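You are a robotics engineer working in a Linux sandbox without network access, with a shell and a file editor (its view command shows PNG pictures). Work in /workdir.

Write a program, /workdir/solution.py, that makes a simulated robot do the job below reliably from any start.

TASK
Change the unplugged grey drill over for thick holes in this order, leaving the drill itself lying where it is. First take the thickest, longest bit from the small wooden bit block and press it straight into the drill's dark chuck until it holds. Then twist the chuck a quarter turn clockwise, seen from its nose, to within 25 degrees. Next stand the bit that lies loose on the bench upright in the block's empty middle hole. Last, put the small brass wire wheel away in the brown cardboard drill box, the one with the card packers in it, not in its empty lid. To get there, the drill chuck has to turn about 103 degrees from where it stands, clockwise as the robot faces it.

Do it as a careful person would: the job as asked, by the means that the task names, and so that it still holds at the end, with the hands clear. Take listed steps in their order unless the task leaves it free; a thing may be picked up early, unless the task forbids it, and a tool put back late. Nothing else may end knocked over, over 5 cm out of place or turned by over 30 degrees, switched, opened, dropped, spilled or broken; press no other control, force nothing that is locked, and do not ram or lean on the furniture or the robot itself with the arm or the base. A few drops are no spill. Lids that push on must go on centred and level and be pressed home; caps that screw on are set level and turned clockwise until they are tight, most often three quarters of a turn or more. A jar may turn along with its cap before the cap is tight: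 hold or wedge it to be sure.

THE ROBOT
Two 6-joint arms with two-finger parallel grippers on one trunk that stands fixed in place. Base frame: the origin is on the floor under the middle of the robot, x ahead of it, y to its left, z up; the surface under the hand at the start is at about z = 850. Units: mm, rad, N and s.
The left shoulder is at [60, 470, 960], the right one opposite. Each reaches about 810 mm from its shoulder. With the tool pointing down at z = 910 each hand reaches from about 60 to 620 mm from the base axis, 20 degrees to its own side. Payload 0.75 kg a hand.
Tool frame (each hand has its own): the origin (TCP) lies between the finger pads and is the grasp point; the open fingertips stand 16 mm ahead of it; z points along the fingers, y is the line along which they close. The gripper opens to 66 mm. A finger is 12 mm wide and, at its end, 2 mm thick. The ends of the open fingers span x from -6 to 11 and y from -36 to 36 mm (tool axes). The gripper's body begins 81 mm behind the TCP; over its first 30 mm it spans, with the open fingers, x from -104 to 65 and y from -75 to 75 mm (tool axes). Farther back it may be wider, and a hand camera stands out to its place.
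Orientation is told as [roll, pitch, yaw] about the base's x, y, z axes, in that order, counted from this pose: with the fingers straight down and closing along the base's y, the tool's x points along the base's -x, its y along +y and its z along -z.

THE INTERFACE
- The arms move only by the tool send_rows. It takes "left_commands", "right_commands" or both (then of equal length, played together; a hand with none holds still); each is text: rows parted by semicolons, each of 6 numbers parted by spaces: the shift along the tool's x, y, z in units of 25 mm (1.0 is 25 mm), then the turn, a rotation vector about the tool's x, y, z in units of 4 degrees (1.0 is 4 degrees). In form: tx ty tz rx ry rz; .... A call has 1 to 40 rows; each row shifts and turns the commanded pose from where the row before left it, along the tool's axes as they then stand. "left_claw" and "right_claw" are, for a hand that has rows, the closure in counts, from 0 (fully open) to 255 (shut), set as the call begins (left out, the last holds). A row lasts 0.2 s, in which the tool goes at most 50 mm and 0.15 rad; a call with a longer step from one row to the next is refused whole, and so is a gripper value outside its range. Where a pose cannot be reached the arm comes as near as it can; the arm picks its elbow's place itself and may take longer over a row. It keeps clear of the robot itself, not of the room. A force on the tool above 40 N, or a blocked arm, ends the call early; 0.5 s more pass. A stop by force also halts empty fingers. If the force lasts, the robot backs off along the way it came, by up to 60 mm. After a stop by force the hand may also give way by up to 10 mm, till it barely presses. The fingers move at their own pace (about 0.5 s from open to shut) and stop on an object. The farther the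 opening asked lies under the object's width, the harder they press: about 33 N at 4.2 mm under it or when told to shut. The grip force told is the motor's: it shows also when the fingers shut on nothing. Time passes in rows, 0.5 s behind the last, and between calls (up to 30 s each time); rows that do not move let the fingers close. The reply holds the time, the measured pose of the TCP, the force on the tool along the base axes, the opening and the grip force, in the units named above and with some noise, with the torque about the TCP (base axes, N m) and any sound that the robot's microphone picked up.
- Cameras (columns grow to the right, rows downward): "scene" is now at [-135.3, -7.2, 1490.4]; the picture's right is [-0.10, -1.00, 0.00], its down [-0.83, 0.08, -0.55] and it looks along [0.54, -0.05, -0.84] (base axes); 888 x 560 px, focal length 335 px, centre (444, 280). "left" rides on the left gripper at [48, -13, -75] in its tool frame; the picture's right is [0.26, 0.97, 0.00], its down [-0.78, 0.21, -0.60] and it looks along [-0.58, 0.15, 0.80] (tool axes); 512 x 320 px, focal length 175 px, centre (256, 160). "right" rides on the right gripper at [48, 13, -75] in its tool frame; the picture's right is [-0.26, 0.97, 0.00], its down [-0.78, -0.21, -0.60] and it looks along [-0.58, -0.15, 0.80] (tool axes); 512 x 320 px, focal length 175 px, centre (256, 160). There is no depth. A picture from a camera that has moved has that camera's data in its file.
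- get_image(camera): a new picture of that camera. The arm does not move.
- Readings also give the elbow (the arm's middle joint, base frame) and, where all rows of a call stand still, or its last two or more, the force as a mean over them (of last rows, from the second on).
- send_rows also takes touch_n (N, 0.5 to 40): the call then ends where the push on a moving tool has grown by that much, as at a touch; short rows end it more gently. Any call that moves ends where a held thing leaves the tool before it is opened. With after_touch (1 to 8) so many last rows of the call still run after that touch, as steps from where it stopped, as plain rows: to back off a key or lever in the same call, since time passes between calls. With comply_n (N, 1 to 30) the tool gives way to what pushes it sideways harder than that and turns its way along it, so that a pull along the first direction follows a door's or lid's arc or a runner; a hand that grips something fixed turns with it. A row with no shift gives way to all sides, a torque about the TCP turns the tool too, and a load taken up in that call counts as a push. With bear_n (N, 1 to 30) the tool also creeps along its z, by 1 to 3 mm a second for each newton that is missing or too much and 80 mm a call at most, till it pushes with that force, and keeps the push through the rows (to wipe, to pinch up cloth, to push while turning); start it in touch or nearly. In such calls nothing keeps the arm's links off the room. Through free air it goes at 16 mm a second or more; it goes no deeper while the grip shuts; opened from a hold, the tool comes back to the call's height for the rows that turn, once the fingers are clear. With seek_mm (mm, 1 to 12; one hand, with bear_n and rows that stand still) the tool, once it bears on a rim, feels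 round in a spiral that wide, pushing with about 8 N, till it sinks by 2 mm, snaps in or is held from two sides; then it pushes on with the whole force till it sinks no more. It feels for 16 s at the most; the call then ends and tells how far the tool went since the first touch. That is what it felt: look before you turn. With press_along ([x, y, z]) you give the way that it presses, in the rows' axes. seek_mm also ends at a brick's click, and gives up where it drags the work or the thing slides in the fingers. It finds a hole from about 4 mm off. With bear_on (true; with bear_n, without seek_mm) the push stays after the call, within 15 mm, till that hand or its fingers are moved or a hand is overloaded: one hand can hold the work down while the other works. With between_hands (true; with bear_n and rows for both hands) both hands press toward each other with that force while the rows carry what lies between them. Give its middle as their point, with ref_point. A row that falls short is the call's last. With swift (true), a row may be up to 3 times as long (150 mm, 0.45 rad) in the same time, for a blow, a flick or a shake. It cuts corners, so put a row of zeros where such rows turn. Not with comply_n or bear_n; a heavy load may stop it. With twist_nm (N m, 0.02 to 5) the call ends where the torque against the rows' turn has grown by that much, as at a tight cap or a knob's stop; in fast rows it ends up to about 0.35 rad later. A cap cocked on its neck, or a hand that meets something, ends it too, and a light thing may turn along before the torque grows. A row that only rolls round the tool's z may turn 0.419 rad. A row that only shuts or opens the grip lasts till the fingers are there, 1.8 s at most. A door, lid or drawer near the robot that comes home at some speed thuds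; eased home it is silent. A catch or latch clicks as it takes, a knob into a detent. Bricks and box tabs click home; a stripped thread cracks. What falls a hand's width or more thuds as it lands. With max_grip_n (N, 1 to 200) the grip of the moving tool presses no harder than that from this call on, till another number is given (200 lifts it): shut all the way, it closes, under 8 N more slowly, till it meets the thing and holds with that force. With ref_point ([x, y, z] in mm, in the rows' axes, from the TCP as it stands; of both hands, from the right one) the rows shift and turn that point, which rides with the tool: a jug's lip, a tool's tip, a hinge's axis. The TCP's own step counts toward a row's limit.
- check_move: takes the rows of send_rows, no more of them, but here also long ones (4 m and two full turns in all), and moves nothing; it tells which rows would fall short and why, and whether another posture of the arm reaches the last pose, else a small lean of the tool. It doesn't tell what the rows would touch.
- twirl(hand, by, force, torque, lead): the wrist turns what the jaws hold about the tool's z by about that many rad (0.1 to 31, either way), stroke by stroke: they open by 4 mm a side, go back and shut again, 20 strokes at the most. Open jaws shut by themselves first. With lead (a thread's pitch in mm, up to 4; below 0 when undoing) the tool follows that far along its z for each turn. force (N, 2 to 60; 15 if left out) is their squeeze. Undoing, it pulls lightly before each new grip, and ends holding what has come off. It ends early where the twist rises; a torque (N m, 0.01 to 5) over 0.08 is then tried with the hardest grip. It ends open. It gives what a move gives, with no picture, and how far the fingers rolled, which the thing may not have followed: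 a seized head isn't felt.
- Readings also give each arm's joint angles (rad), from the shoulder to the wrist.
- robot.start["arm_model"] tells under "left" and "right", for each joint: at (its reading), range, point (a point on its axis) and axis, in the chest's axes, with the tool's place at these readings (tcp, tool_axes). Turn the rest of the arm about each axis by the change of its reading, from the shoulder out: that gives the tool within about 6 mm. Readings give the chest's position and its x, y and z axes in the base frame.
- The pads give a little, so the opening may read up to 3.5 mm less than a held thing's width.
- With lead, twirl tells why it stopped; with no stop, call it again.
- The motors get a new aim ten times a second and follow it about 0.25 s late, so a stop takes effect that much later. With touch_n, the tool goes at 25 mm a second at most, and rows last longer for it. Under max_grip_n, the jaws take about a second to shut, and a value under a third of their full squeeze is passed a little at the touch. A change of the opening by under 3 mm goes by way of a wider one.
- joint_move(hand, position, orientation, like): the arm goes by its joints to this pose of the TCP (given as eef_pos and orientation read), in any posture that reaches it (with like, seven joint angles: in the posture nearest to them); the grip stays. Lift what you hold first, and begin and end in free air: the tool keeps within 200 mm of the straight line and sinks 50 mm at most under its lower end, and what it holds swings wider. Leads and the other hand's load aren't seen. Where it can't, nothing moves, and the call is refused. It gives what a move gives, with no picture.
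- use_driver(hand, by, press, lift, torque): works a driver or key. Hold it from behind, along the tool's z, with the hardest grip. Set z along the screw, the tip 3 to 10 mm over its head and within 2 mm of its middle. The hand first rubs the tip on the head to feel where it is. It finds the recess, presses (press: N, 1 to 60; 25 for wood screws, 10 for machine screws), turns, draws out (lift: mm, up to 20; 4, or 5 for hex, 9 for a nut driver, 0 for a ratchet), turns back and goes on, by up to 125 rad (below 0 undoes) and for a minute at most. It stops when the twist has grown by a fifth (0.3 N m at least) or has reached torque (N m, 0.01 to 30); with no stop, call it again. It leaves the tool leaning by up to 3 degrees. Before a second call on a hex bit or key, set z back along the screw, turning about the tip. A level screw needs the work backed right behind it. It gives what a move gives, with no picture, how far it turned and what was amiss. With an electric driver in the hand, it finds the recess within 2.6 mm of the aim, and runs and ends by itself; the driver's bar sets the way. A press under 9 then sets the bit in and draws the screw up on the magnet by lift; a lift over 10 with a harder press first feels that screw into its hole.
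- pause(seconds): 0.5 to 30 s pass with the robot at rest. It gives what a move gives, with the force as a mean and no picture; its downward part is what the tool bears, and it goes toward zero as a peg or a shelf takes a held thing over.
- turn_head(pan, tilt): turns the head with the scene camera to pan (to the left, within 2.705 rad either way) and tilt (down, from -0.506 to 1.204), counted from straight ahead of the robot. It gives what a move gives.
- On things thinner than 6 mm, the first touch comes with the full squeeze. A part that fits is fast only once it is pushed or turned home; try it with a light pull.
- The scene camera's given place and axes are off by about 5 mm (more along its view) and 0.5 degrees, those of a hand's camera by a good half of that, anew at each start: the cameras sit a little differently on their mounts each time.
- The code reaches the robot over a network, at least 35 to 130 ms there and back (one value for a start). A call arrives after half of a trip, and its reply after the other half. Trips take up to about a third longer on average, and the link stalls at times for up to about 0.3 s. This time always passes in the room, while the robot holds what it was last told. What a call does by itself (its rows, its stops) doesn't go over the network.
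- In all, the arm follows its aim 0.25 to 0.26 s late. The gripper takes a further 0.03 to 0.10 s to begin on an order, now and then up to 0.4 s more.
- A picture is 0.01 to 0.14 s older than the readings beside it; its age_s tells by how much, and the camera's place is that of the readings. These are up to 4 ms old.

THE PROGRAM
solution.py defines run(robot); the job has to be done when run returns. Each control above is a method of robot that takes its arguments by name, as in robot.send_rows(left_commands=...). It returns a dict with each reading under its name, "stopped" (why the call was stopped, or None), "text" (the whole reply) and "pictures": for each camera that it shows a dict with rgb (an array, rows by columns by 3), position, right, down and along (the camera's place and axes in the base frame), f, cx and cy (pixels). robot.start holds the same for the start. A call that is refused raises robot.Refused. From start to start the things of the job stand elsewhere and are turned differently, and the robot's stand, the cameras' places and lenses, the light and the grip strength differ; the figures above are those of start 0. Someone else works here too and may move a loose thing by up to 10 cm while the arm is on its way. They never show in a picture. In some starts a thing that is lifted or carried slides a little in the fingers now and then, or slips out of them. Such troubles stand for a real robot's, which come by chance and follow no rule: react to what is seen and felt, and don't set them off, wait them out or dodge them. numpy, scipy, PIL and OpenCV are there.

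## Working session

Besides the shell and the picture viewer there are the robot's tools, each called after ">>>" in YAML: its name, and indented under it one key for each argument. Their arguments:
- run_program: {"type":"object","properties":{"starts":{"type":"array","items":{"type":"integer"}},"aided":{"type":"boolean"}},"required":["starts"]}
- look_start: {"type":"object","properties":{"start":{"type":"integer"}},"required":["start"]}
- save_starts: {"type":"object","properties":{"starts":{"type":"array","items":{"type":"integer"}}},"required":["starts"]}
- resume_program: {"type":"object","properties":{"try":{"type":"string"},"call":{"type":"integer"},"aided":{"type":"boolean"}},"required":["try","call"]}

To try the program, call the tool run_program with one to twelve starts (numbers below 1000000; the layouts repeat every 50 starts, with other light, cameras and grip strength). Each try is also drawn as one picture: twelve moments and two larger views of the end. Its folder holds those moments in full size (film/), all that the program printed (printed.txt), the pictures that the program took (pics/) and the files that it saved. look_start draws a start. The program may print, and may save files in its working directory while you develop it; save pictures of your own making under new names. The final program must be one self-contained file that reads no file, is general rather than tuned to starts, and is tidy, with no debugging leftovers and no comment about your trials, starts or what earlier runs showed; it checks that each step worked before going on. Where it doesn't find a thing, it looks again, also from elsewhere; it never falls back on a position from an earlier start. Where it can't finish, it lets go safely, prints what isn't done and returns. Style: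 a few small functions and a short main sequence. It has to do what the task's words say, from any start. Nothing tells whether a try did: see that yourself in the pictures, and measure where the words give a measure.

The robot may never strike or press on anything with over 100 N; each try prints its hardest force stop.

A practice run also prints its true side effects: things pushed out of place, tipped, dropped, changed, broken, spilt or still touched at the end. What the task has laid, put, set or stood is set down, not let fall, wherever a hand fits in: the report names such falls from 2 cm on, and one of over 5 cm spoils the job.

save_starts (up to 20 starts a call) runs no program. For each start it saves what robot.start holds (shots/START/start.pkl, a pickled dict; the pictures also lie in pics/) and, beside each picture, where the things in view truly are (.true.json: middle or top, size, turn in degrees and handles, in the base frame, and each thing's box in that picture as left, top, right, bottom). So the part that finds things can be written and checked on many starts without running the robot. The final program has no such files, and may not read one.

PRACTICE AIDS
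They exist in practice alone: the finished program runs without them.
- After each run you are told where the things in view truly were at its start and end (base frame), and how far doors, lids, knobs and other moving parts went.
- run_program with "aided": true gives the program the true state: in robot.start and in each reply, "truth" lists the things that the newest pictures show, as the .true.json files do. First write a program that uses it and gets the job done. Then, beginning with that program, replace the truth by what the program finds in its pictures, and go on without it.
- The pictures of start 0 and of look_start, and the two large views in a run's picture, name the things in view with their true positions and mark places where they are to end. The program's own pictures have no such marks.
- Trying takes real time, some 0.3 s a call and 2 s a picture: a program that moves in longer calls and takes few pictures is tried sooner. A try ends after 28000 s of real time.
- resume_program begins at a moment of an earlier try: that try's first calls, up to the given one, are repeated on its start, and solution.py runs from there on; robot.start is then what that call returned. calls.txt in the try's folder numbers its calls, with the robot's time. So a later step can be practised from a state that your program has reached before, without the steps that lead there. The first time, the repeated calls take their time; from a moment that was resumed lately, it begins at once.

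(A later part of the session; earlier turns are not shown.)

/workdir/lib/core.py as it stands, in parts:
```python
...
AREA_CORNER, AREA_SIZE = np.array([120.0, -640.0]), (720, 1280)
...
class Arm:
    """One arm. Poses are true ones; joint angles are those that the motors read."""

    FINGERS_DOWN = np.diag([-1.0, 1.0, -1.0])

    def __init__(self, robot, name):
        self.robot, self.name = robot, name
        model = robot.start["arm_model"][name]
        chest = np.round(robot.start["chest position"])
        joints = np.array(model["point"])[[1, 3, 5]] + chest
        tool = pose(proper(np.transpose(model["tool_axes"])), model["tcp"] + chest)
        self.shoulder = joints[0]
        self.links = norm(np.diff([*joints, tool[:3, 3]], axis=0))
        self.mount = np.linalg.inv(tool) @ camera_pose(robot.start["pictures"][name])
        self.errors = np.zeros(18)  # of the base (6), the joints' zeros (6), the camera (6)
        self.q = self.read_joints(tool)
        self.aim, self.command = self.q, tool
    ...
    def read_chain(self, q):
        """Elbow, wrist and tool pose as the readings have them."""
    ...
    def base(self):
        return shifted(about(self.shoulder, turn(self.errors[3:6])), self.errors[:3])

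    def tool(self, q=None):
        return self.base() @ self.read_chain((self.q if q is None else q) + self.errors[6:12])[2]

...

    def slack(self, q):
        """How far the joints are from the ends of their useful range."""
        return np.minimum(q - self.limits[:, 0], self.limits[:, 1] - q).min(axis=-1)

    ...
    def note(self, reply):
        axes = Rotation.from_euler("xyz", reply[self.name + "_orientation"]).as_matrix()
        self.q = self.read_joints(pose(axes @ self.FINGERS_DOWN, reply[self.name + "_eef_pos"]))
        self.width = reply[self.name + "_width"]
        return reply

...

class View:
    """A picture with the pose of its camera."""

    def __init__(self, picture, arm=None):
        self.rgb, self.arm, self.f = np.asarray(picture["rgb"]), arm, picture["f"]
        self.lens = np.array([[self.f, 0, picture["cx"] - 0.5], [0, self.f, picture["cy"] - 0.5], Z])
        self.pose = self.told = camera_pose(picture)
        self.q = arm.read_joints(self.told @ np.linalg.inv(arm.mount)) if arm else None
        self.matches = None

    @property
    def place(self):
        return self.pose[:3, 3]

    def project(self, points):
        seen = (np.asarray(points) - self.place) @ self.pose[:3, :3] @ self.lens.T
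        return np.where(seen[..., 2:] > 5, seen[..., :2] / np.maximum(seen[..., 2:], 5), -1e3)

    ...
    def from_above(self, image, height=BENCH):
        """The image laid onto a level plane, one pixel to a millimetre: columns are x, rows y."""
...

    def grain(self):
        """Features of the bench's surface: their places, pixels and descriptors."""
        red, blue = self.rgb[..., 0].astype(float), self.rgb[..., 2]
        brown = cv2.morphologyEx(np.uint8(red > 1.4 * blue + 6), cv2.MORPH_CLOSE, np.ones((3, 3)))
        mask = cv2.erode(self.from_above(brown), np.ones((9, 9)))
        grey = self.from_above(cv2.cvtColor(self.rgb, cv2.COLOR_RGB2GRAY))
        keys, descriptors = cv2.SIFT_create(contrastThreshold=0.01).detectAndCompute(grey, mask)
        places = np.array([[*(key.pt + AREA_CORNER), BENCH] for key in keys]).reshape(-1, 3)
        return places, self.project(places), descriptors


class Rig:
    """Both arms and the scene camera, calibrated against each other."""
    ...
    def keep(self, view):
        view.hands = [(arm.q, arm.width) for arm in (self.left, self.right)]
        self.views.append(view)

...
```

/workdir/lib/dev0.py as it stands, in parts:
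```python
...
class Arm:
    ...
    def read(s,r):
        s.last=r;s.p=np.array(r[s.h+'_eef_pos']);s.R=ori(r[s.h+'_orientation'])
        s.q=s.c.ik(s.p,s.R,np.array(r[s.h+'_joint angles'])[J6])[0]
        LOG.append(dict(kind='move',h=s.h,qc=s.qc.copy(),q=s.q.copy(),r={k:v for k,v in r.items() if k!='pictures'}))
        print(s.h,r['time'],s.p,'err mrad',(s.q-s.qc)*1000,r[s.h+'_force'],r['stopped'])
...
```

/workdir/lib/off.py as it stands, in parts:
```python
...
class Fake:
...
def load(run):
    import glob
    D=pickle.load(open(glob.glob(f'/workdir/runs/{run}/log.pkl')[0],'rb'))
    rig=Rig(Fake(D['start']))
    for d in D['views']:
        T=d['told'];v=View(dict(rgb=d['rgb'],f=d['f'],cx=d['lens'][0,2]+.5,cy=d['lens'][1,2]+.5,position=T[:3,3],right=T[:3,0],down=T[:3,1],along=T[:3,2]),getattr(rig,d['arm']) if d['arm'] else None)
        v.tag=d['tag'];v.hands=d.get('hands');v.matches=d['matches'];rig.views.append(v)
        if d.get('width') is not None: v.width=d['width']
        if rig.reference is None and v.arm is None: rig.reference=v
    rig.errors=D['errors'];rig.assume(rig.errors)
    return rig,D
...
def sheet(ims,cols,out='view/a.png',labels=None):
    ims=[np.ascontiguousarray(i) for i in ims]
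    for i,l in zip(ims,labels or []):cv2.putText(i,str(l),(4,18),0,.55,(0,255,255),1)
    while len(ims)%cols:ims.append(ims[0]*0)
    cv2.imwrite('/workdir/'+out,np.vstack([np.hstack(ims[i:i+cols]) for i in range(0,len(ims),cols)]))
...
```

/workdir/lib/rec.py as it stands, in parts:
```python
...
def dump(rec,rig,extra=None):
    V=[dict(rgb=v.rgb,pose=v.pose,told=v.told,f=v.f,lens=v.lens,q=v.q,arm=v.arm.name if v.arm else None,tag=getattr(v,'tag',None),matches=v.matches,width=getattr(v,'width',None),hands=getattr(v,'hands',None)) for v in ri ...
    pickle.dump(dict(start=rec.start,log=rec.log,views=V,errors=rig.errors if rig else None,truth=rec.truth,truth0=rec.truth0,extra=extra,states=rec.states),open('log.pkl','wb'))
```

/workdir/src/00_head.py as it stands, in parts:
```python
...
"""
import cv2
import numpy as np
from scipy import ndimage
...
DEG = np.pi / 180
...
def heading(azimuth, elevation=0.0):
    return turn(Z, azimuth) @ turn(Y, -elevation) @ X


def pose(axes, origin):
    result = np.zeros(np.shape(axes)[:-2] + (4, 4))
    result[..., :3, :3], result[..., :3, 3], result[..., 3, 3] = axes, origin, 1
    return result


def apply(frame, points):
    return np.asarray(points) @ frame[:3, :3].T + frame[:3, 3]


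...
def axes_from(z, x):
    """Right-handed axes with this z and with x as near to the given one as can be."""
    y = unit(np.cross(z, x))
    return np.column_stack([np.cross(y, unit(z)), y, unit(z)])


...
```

```bash
cd /workdir && cat > /tmp/v.py <<'E'
import sys;sys.path.insert(0,'/workdir/lib')
from off import *
rig,D=load('012_start4')
print(len(rig.views),[ (v.arm.name if v.arm else 'scene') for v in rig.views])
for k,t in (D.get('truth0') or D['truth']).items(): print(k,{a:b for a,b in t.items() if a not in('name','box')})
cv2.imwrite('/workdir/view/a.png',cv2.resize(rig.views[0].rgb[...,::-1],None,fx=1.5,fy=1.5,interpolation=cv2.INTER_CUBIC))
sheet([v.rgb[...,::-1] for v in rig.views[1:]],4,'view/b.png')
print(rig.views[1].hands)
E
python3 /tmp/v.py; ls runs
```

```text
15 ['scene', 'left', 'left', 'left', 'left', 'left', 'left', 'left', 'right', 'right', 'right', 'right', 'right', 'right', 'right']
drill chuck nose {'centre': [417.0, -20.0, 883.0], 'size': [25.0, 25.0, 14.0], 'yaw': 90.0, 'tilt': 90, 'foot_top_z': [867.0, 899.0]}
drill chuck {'centre': [437.0, -21.0, 883.0], 'moves': 'turns', 'axis': [-1.0, 0.01, 0.0], 'pivot': [440.0, -21.0, 883.0], 'now': 1.1, 'shut_open': [0.0, 360.0]}
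medium drill bit {'centre': [366.0, -230.0, 853.0], 'size': [6.0, 6.0, 94.0], 'yaw': -90.0, 'tilt': 90, 'foot_top_z': [850.0, 856.0]}
bit block slot_top {'top': [519.0, -146.0, 857.0], 'size': [7.0, 7.0], 'yaw': 27.0}
wire wheel {'centre': [395.0, 93.0, 874.0], 'size': [50.0, 50.0, 49.0], 'yaw': 5.0, 'tilt': 0, 'foot_top_z': [850.0, 899.0]}
cardboard drill box_top {'top': [669.0, 260.0, 853.0], 'size': [236.0, 196.0], 'yaw': -85.0}
thin drill bit {'centre': [482.0, -165.0, 899.0], 'size': [4.0, 4.0, 82.0], 'yaw': 27.0, 'tilt': 0, 'foot_top_z': [858.0, 940.0]}
thick drill bit {'centre': [556.0, -127.0, 911.0], 'size': [8.0, 8.0, 106.0], 'yaw': 27.0, 'tilt': 0, 'foot_top_z': [858.0, 964.0]}
drill bit block {'centre': [519.0, -146.0, 865.0], 'size': [120.0, 40.0, 30.0], 'yaw': 27.0, 'tilt': 0, 'foot_top_z': [850.0, 880.0]}
electric drill {'centre': [544.0, 13.0, 877.0], 'size': [180.0, 138.0, 67.0], 'yaw': 0.0, 'tilt': 11, 'foot_top_z': [831.0, 922.0]}
drill trigger {'centre': [575.0, 26.0, 874.0], 'handles': [[566.0, 26.0, 874.0]], 'moves': 'slides', 'axis': [1.0, -0.01, 0.0], 'now': -0.0, 'shut_open': [0.0, 7.0]}
grey drill cord {'centre': [586.0, -212.0, 894.0], 'corners': [[822.0, -295.0, 949.0], [549.0, 73.0, 865.0], [393.0, -54.0, 856.0], [672.0, -423.0, 870.0]], 'top_z': 990.0}
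drill plug {'centre': [634.0, -150.0, 871.0], 'size': [37.0, 50.0, 42.0], 'yaw': -89.0, 'tilt': 1, 'foot_top_z': [850.0, 892.0]}
timber batten {'centre': [350.0, 770.0, 870.0], 'size': [260.0, 70.0, 40.0], 'yaw': -88.0, 'tilt': 0, 'foot_top_z': [850.0, 890.0]}
cartridge fuse {'centre': [434.0, -645.0, 857.0], 'size': [51.0, 15.0, 15.0], 'yaw': -105.0, 'tilt': 5, 'foot_top_z': [849.0, 865.0]}
wood chip {'centre': [593.0, -445.0, 852.0], 'size': [27.0, 22.0, 4.0], 'yaw': -120.0, 'tilt': 0, 'foot_top_z': [850.0, 854.0]}
gate battery {'centre': [545.0, -690.0, 897.0], 'size': [151.0, 65.0, 94.0], 'yaw': -87.0, 'tilt': 0, 'foot_top_z': [850.0, 944.0]}
cardboard box lid {'centre': [648.0, 515.0, 926.0], 'size': [258.0, 219.0, 80.0], 'yaw': -85.0, 'tilt': 17, 'foot_top_z': [850.0, 1002.0]}
cardboard drill box {'centre': [669.0, 260.0, 887.0], 'size': [250.0, 210.0, 74.0], 'yaw': -85.0, 'tilt': 0, 'foot_top_z': [850.0, 924.0]}
long card packer {'centre': [735.0, 283.0, 871.0], 'size': [115.0, 67.0, 37.0], 'yaw': -85.0, 'tilt': 0, 'foot_top_z': [853.0, 890.0]}
marked pine block {'centre': [540.0, 750.0, 867.0], 'size': [200.0, 90.0, 35.0], 'yaw': -86.0, 'tilt': 0, 'foot_top_z': [850.0, 885.0]}
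small card packer {'centre': [763.0, 173.0, 867.0], 'size': [53.0, 32.0, 28.0], 'yaw': -85.0, 'tilt': 0, 'foot_top_z': [853.0, 881.0]}
card scrap {'centre': [555.0, 389.0, 851.0], 'size': [13.0, 10.0, 3.0], 'yaw': -70.0, 'tilt': 0, 'foot_top_z': [850.0, 853.0]}
inner bench outlet switch {'centre': [675.0, -645.0, 1033.0], 'handles': [[667.0, -642.0, 1033.0]], 'moves': 'turns', 'axis': [0.0, 0.0, 1.0], 'pivot': [686.0, -650.0, 1033.0], 'now': 0.0, 'shut_open': [0.0, 48.0]}
blue charger plug {'centre': [694.0, -409.0, 868.0], 'size': [37.0, 50.0, 42.0], 'yaw': 136.0, 'tilt': 97, 'foot_top_z': [845.0, 890.0]}
blue charger black clamp lever {'centre': [773.0, -360.0, 857.0], 'handles': [[777.0, -384.0, 857.0]], 'moves': 'turns', 'axis': [0.0, 0.0, 1.0], 'pivot': [779.0, -337.0, 857.0], 'now': -0.0, 'shut_open': [0.0, 28.0]}
None
004_start1
005_start1
005_start2
006_start1
007_start1
008_start1
009_start2
010_start2
011_start2
012_start0
012_start16
012_start18
012_start26
012_start35
012_start4
012_start45
012_start6
013_start0
013_start2
014_start0
014_start2
015_start2
016_start2
016_start3
016_start9
017_start2
017_start3
018_start0
018_start14
018_start9
019_start0
019_start14
019_start9
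```

View /workdir/view/a.png

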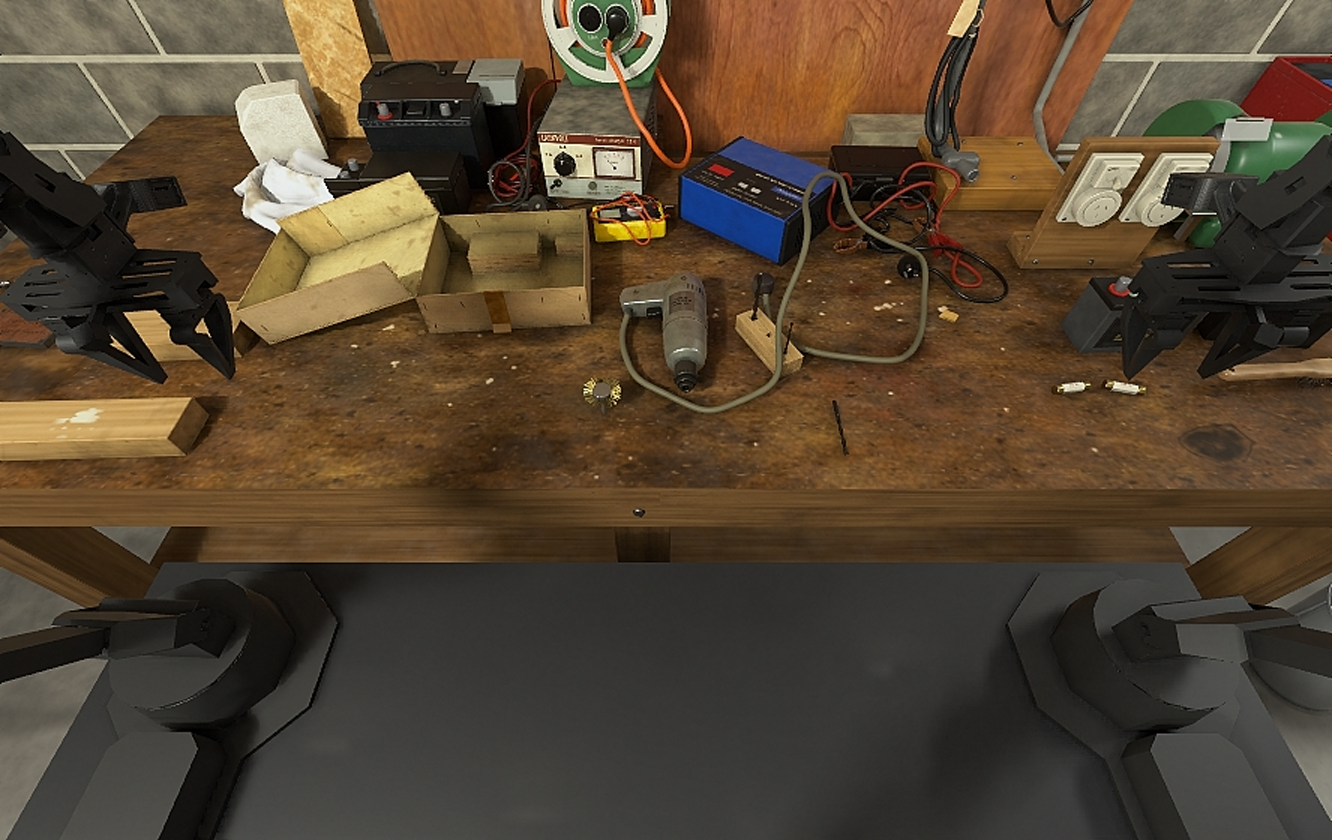

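View /workdir/view/b.png

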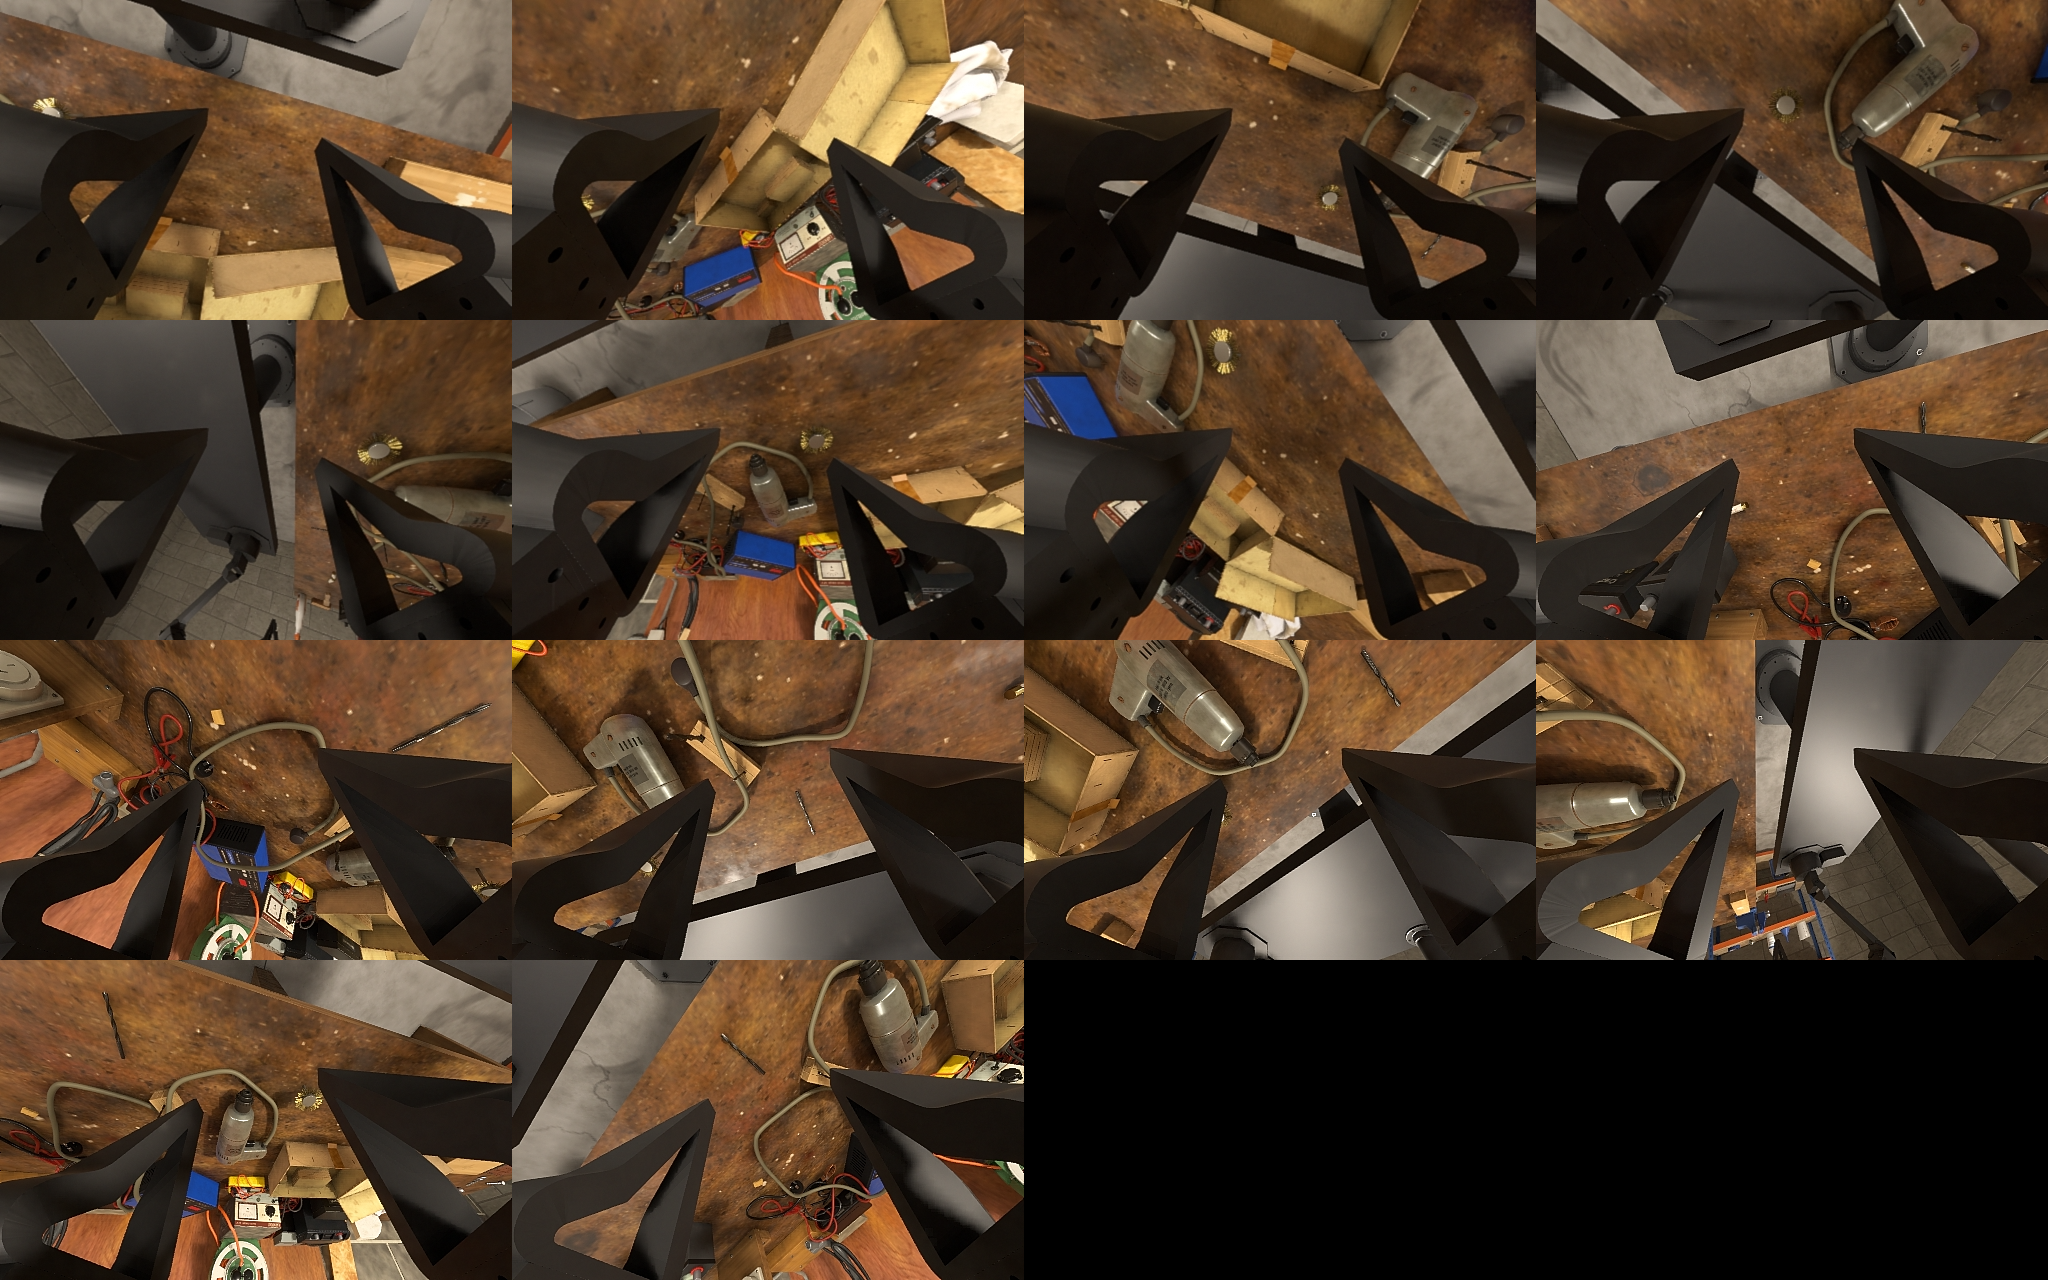

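```bash
cd /workdir && cat > /tmp/v.py <<'E'
import sys;sys.path.insert(0,'/workdir/lib')
from off import *
def span(a,b,step):
    return np.linspace(a,b,int(np.max(np.abs(np.subtract(b,a)))/step)+2)
def taper(near,far,step=15):
    return np.array([(x,y,z) for z,x0,x1,y0,y1 in span(near,far,step) for x in span(x0,x1,step) for y in span(y0,y1,step)])
FINGER=[taper((15.5,-2.5,8,0,2.5),(-30,-15,20.5,3,23),5),taper((-30,-15,20.5,3,23),(-80,-28,34,6,28),10)]
def hand(w): return [(p+[0,w/2,0])*[1,s,1] for p in FINGER for s in(1,-1)]
rig,D=load('019_start0')
ims=[]
for i in (1,7,14,15,26,33,39,46,47):
    v=rig.views[i];w=v.hands[v.arm.name=='right'][1]
    im=cv2.resize((255*(v.rgb[...,::-1]/255.)**.55).astype(np.uint8),None,fx=1.25,fy=1.25)
    for p in hand(w):
        u=v.project(p);u=u[(u!=-1e3).all(1)]
        cv2.polylines(im,[cv2.convexHull(np.int32(u*1.25))],True,(0,255,0))
    ims.append(im)
sheet(ims,3)
E
python3 /tmp/v.py
```

```text
(no output)
```

View /workdir/view/a.png

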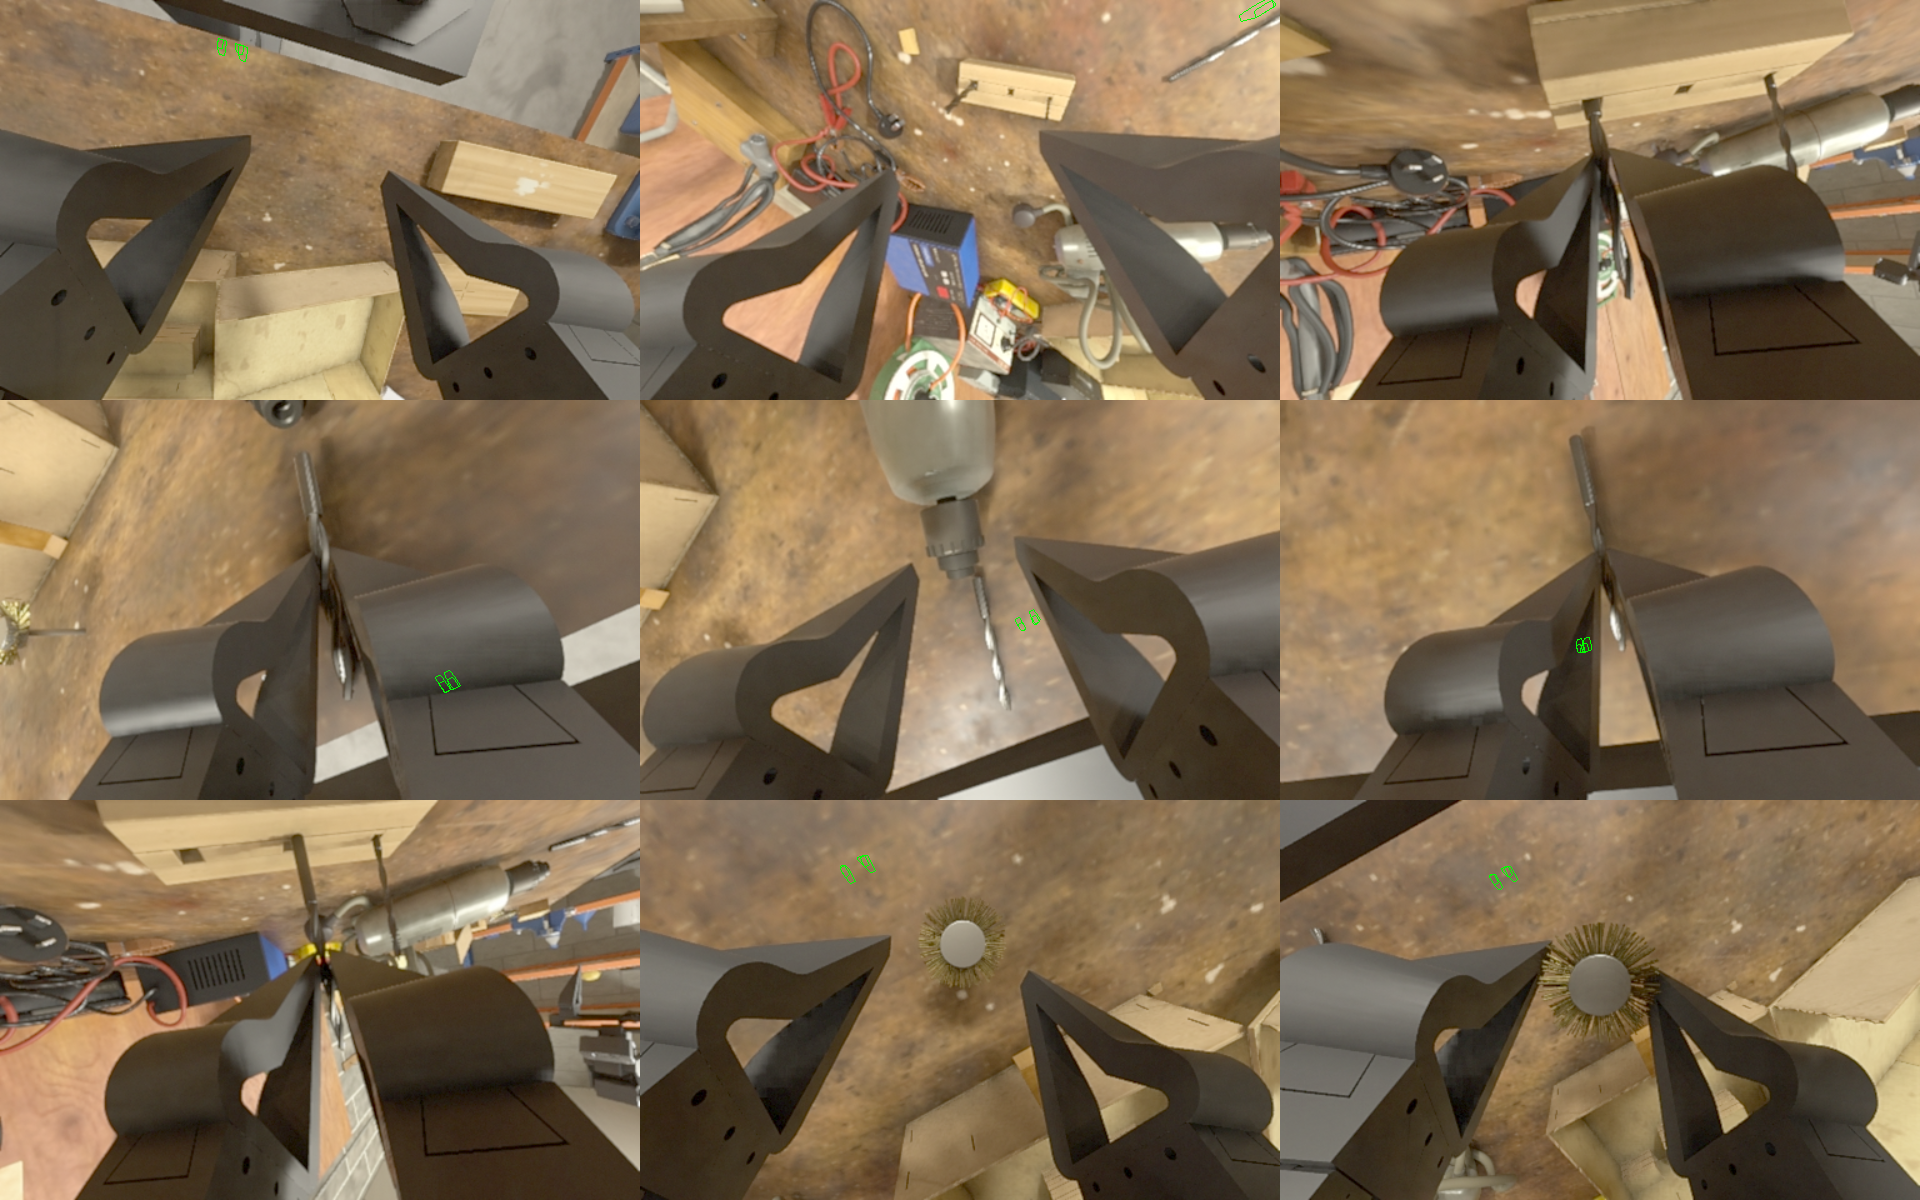

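```bash
cd /workdir && sed -i 's/u=v.project(p);/u=v.project(apply(v.arm.tool(v.q),p));/; s/(1,7,14,15,26,33,39,46,47)/(1,15,26,47)/; s/sheet(ims,3)/sheet(ims,2)/' /tmp/v.py && python3 /tmp/v.py
```

```text
(no output)
```

View /workdir/view/a.png

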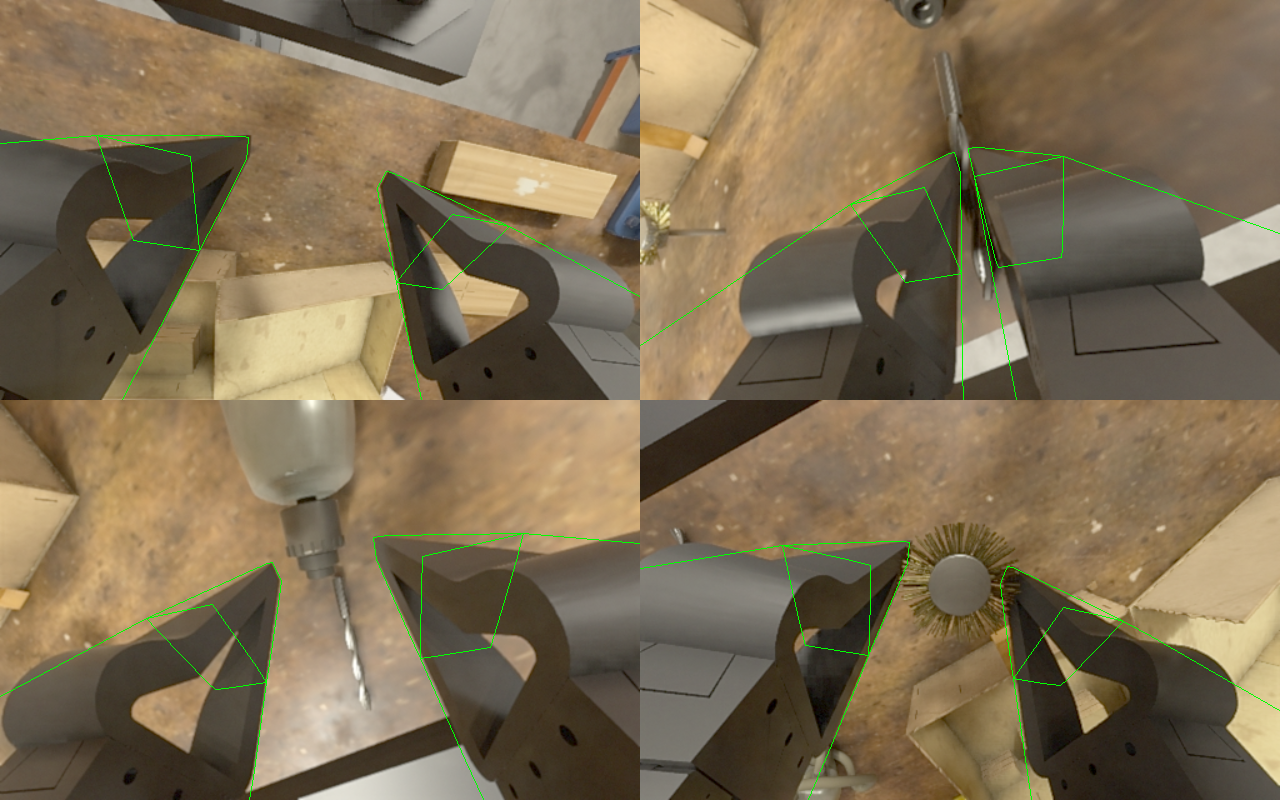

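```bash
cd /workdir && python3 - <<'E'
import re
s=open('src/00_head.py').read()
s=s.replace('import cv2\n','from functools import cached_property\n\nimport cv2\n',1)
s+='''
def span(start, end, step):
    return np.linspace(start, end, int(np.max(np.abs(np.subtract(end, start))) / step) + 2)


def taper(near, far, step=15.0):
    """Points all through a tapered block, each end given as (z, x from, x to, y from, y to)."""
    return np.array([(x, y, z) for z, x0, x1, y0, y1 in span(near, far, step)
                     for x in span(x0, x1, step) for y in span(y0, y1, step)])


def brick(xs, ys, zs, step=15.0):
    return taper((zs[0], *xs, *ys), (zs[1], *xs, *ys), step)


def lathe(*profile):
    """Points on a convex round piece, given by (z, radius) pairs."""
    levels = np.concatenate([span(a, b, 6) for a, b in zip(profile, profile[1:])])
    ring = heading(np.arange(24) * 15 * DEG)
    return np.concatenate([z * Z + radius * ring for z, radius in levels])

'''
open('src/00_head.py','w').write(s)
s=open('src/10_arm.py').read()
s=s.replace('''1.0, -1.0])
''','''1.0, -1.0])
    FINGER = [taper((15.5, -2.5, 8, 0, 2.5), (-30, -15, 20.5, 3, 23), 5),
              taper((-30, -15, 20.5, 3, 23), (-80, -28, 34, 6, 30), 12)]
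    BODY = [brick((-32, 32), (-75, 75), (-125, -80)), brick((-112, -40), (-22, 22), (-155, -81)),
            brick((38, 65), (-28, 28), (-112, -80)), lathe((-125, 35), (-260, 38))[::5]]
''',1)
s=s.replace('''    def slack(self, q):''','''    def hand(self, width):
        """The hand's convex pieces in the tool frame, fingers first."""
        return [(piece + width / 2 * Y) * (1, side, 1) for piece in self.FINGER for side in (1, -1)] + self.BODY

    def pieces(self, q, width):
        """The convex pieces of hand and forearm in the room."""
        elbow, wrist = apply(self.base(), self.read_chain(q + self.errors[6:12])[:2])
        forearm = apply(pose(axes_from(elbow - wrist, Y), wrist), lathe((0, 40), (self.links[1], 40))[::5])
        return [apply(self.tool(q), piece) for piece in self.hand(width)] + [forearm]

    def slack(self, q):''')
open('src/10_arm.py','w').write(s)
E
cat src/[0-8]*.py > lib/core.py
cat > /tmp/v.py <<'E'
import sys;sys.path.insert(0,'/workdir/lib')
from off import *
rig,D=load('012_start4');print(rig.left.links,rig.left.limits,rig.left.shoulder,rig.right.shoulder)
print(D['log'][0][0],[ (n,list(k)) for n,k,r in D['log']][:12]);print(D['log'][0][2].keys())
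E
python3 /tmp/v.py
```

```text
[305.84 300.03 199.72] [[-3.05  3.05]
 [-1.62  1.42]
 [ 0.3   2.91]
 [-3.05  3.05]
 [ 0.3   2.2 ]
 [-3.05  3.05]] [ 60. 470. 960.] [  60. -470.  960.]
send_rows [('send_rows', ['left_commands']), ('send_rows', ['right_commands']), ('turn_head', ['pan', 'tilt']), ('get_image', ['camera']), ('send_rows', ['left_commands']), ('get_image', ['camera']), ('send_rows', ['left_commands']), ('get_image', ['camera']), ('send_rows', ['left_commands']), ('get_image', ['camera']), ('send_rows', ['left_commands']), ('get_image', ['camera'])]
dict_keys(['stopped', 'text', 'time', 'left_eef_pos', 'left_orientation', 'left_force', 'left_ft_torque', 'left_width', 'left_grip_force', 'left_joint angles', 'left_elbow', 'right_eef_pos', 'right_orientation', 'right_force', 'right_ft_torque', 'right_width', 'right_grip_force', 'right_joint angles', 'right_elbow', "left joints allow a turn about the tool's z of", 'chest position', 'chest axes', 'head pan, tilt', 'truth'])
```

```bash
cd /workdir && sed -i 's/lathe((-125, 35), (-260, 38))/lathe((-125, 35), (-230, 38))/' src/10_arm.py && python3 - <<'E'
s=open('src/20_view.py').read()
s=s.replace('''        self.matches = None

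''','''        self.matches, self.hands = None, []

''',1)
s=s.replace('''    def grain(self):''','''    def cover(self, pieces):
        """The pixels that these convex pieces take up."""
        mask = np.zeros(self.rgb.shape[:2], np.uint8)
        for piece in pieces:
            ahead = piece[(piece - self.place) @ self.pose[:3, 2] > 5]
            if len(ahead):
                cv2.fillConvexPoly(mask, cv2.convexHull(np.int32(self.project(ahead).round())), 1)
        return mask

    @cached_property
    def free(self):
        """One where the robot does not hide the room, else zero."""
        hidden = self.cover(piece for arm, q, width in self.hands for piece in arm.pieces(q, width)[:4 if arm is self.arm else None])
        return np.float32(cv2.erode(1 - hidden, np.ones((7, 7)), borderValue=0))

    @cached_property
    def tints(self):
        """How olive, how bright and how steely each pixel is."""
        red, green, blue = cv2.split(blur(np.float32(self.rgb), 0.6))
        return cv2.merge([(green - (red + blue) / 2) / (red + 15), np.log(green + 10), (1.08 * green - red) / (blur(red, 8) + 15)])

    def grain(self):''')
s=s.replace('''class View:''','''def blur(image, sigma):
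    return cv2.GaussianBlur(image, None, sigma)


class View:''')
s=s.replace("[(arm.q, arm.width) for","[(arm, arm.q, arm.width) for")
open('src/20_view.py','w').write(s)
s=open('lib/rec.py').read()
s=s.replace("hands=getattr(v,'hands',None)","hands=[h[1:] for h in v.hands]")
open('lib/rec.py','w').write(s)
s=open('lib/off.py').read()
s=s.replace("    for d in D['views']:\n","""    H=[]
    for n,k,r in D['log']:
        if 'left_eef_pos' in r: rig.left.note(r);rig.right.note(r)
        if n=='get_image':H.append([(a,a.q,a.width) for a in (rig.left,rig.right)])
    for d,h in zip(D['views'],H):
""").replace("v.hands=d.get('hands')","v.hands=h")
s+='''
def shot(k):
    import json,glob
    S=pickle.load(open(f'/workdir/shots/{k}/start.pkl','rb'));rig=Rig(Fake(S))
    v=View(S['pictures']['scene']);rig.keep(v)
    J=json.load(open(glob.glob(f'/workdir/shots/{k}/**/*scene*.true.json',recursive=True)[0]))
    J=J if isinstance(J,list) else [x for x in J.values() if isinstance(x,list)][0]
    return rig,{t['name']+('_top' if 'top' in t else ''):t for t in J}
def show(m,lo,hi):
    return cv2.applyColorMap(np.uint8(np.clip((m-lo)/(hi-lo),0,1)*255).T[::-1,::-1].copy(),cv2.COLORMAP_VIRIDIS)
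'''
open('lib/off.py','w').write(s)
E
cat src/[0-8]*.py > lib/core.py
cat > /tmp/v.py <<'E'
import sys;sys.path.insert(0,'/workdir/lib')
from off import *
rig,D=load('012_start4')
def chart(views,h):
    tot=0;W=1e-6
    ys,xs=np.mgrid[:AREA_SIZE[1],:AREA_SIZE[0]]
    for v in views:
        t=v.from_above(v.tints,h);w=v.from_above(v.free,h)
        d=np.sqrt((xs+AREA_CORNER[0]-v.place[0])**2+(ys+AREA_CORNER[1]-v.place[1])**2+(h-v.place[2])**2)
        w=w*np.minimum(v.f*(v.place[2]-h)/d**2,.5)**2
        bench=v.tints[(v.free>0)&(v.rgb[...,0]>1.4*v.rgb[...,2]+6)]
        t=t-np.median(bench,0)
        tot=tot+t*w[...,None];W=W+w
    return tot/W[...,None]
ims=[]
a=chart(rig.views,853);b=chart(rig.views,880);c=chart(rig.views,897)
sheet([cv2.resize(i[80:-40,130:-130],None,fx=.8,fy=.8) for i in (show(a[...,2],-.2,.3),show(b[...,0],-.05,.15),show(b[...,1],-1,1),show(b[...,2],-.2,.3),show(c[...,0],-.05,.15),show(c[...,2],-.2,.3))],2)
E
python3 /tmp/v.py
```

```text
(no output)
```

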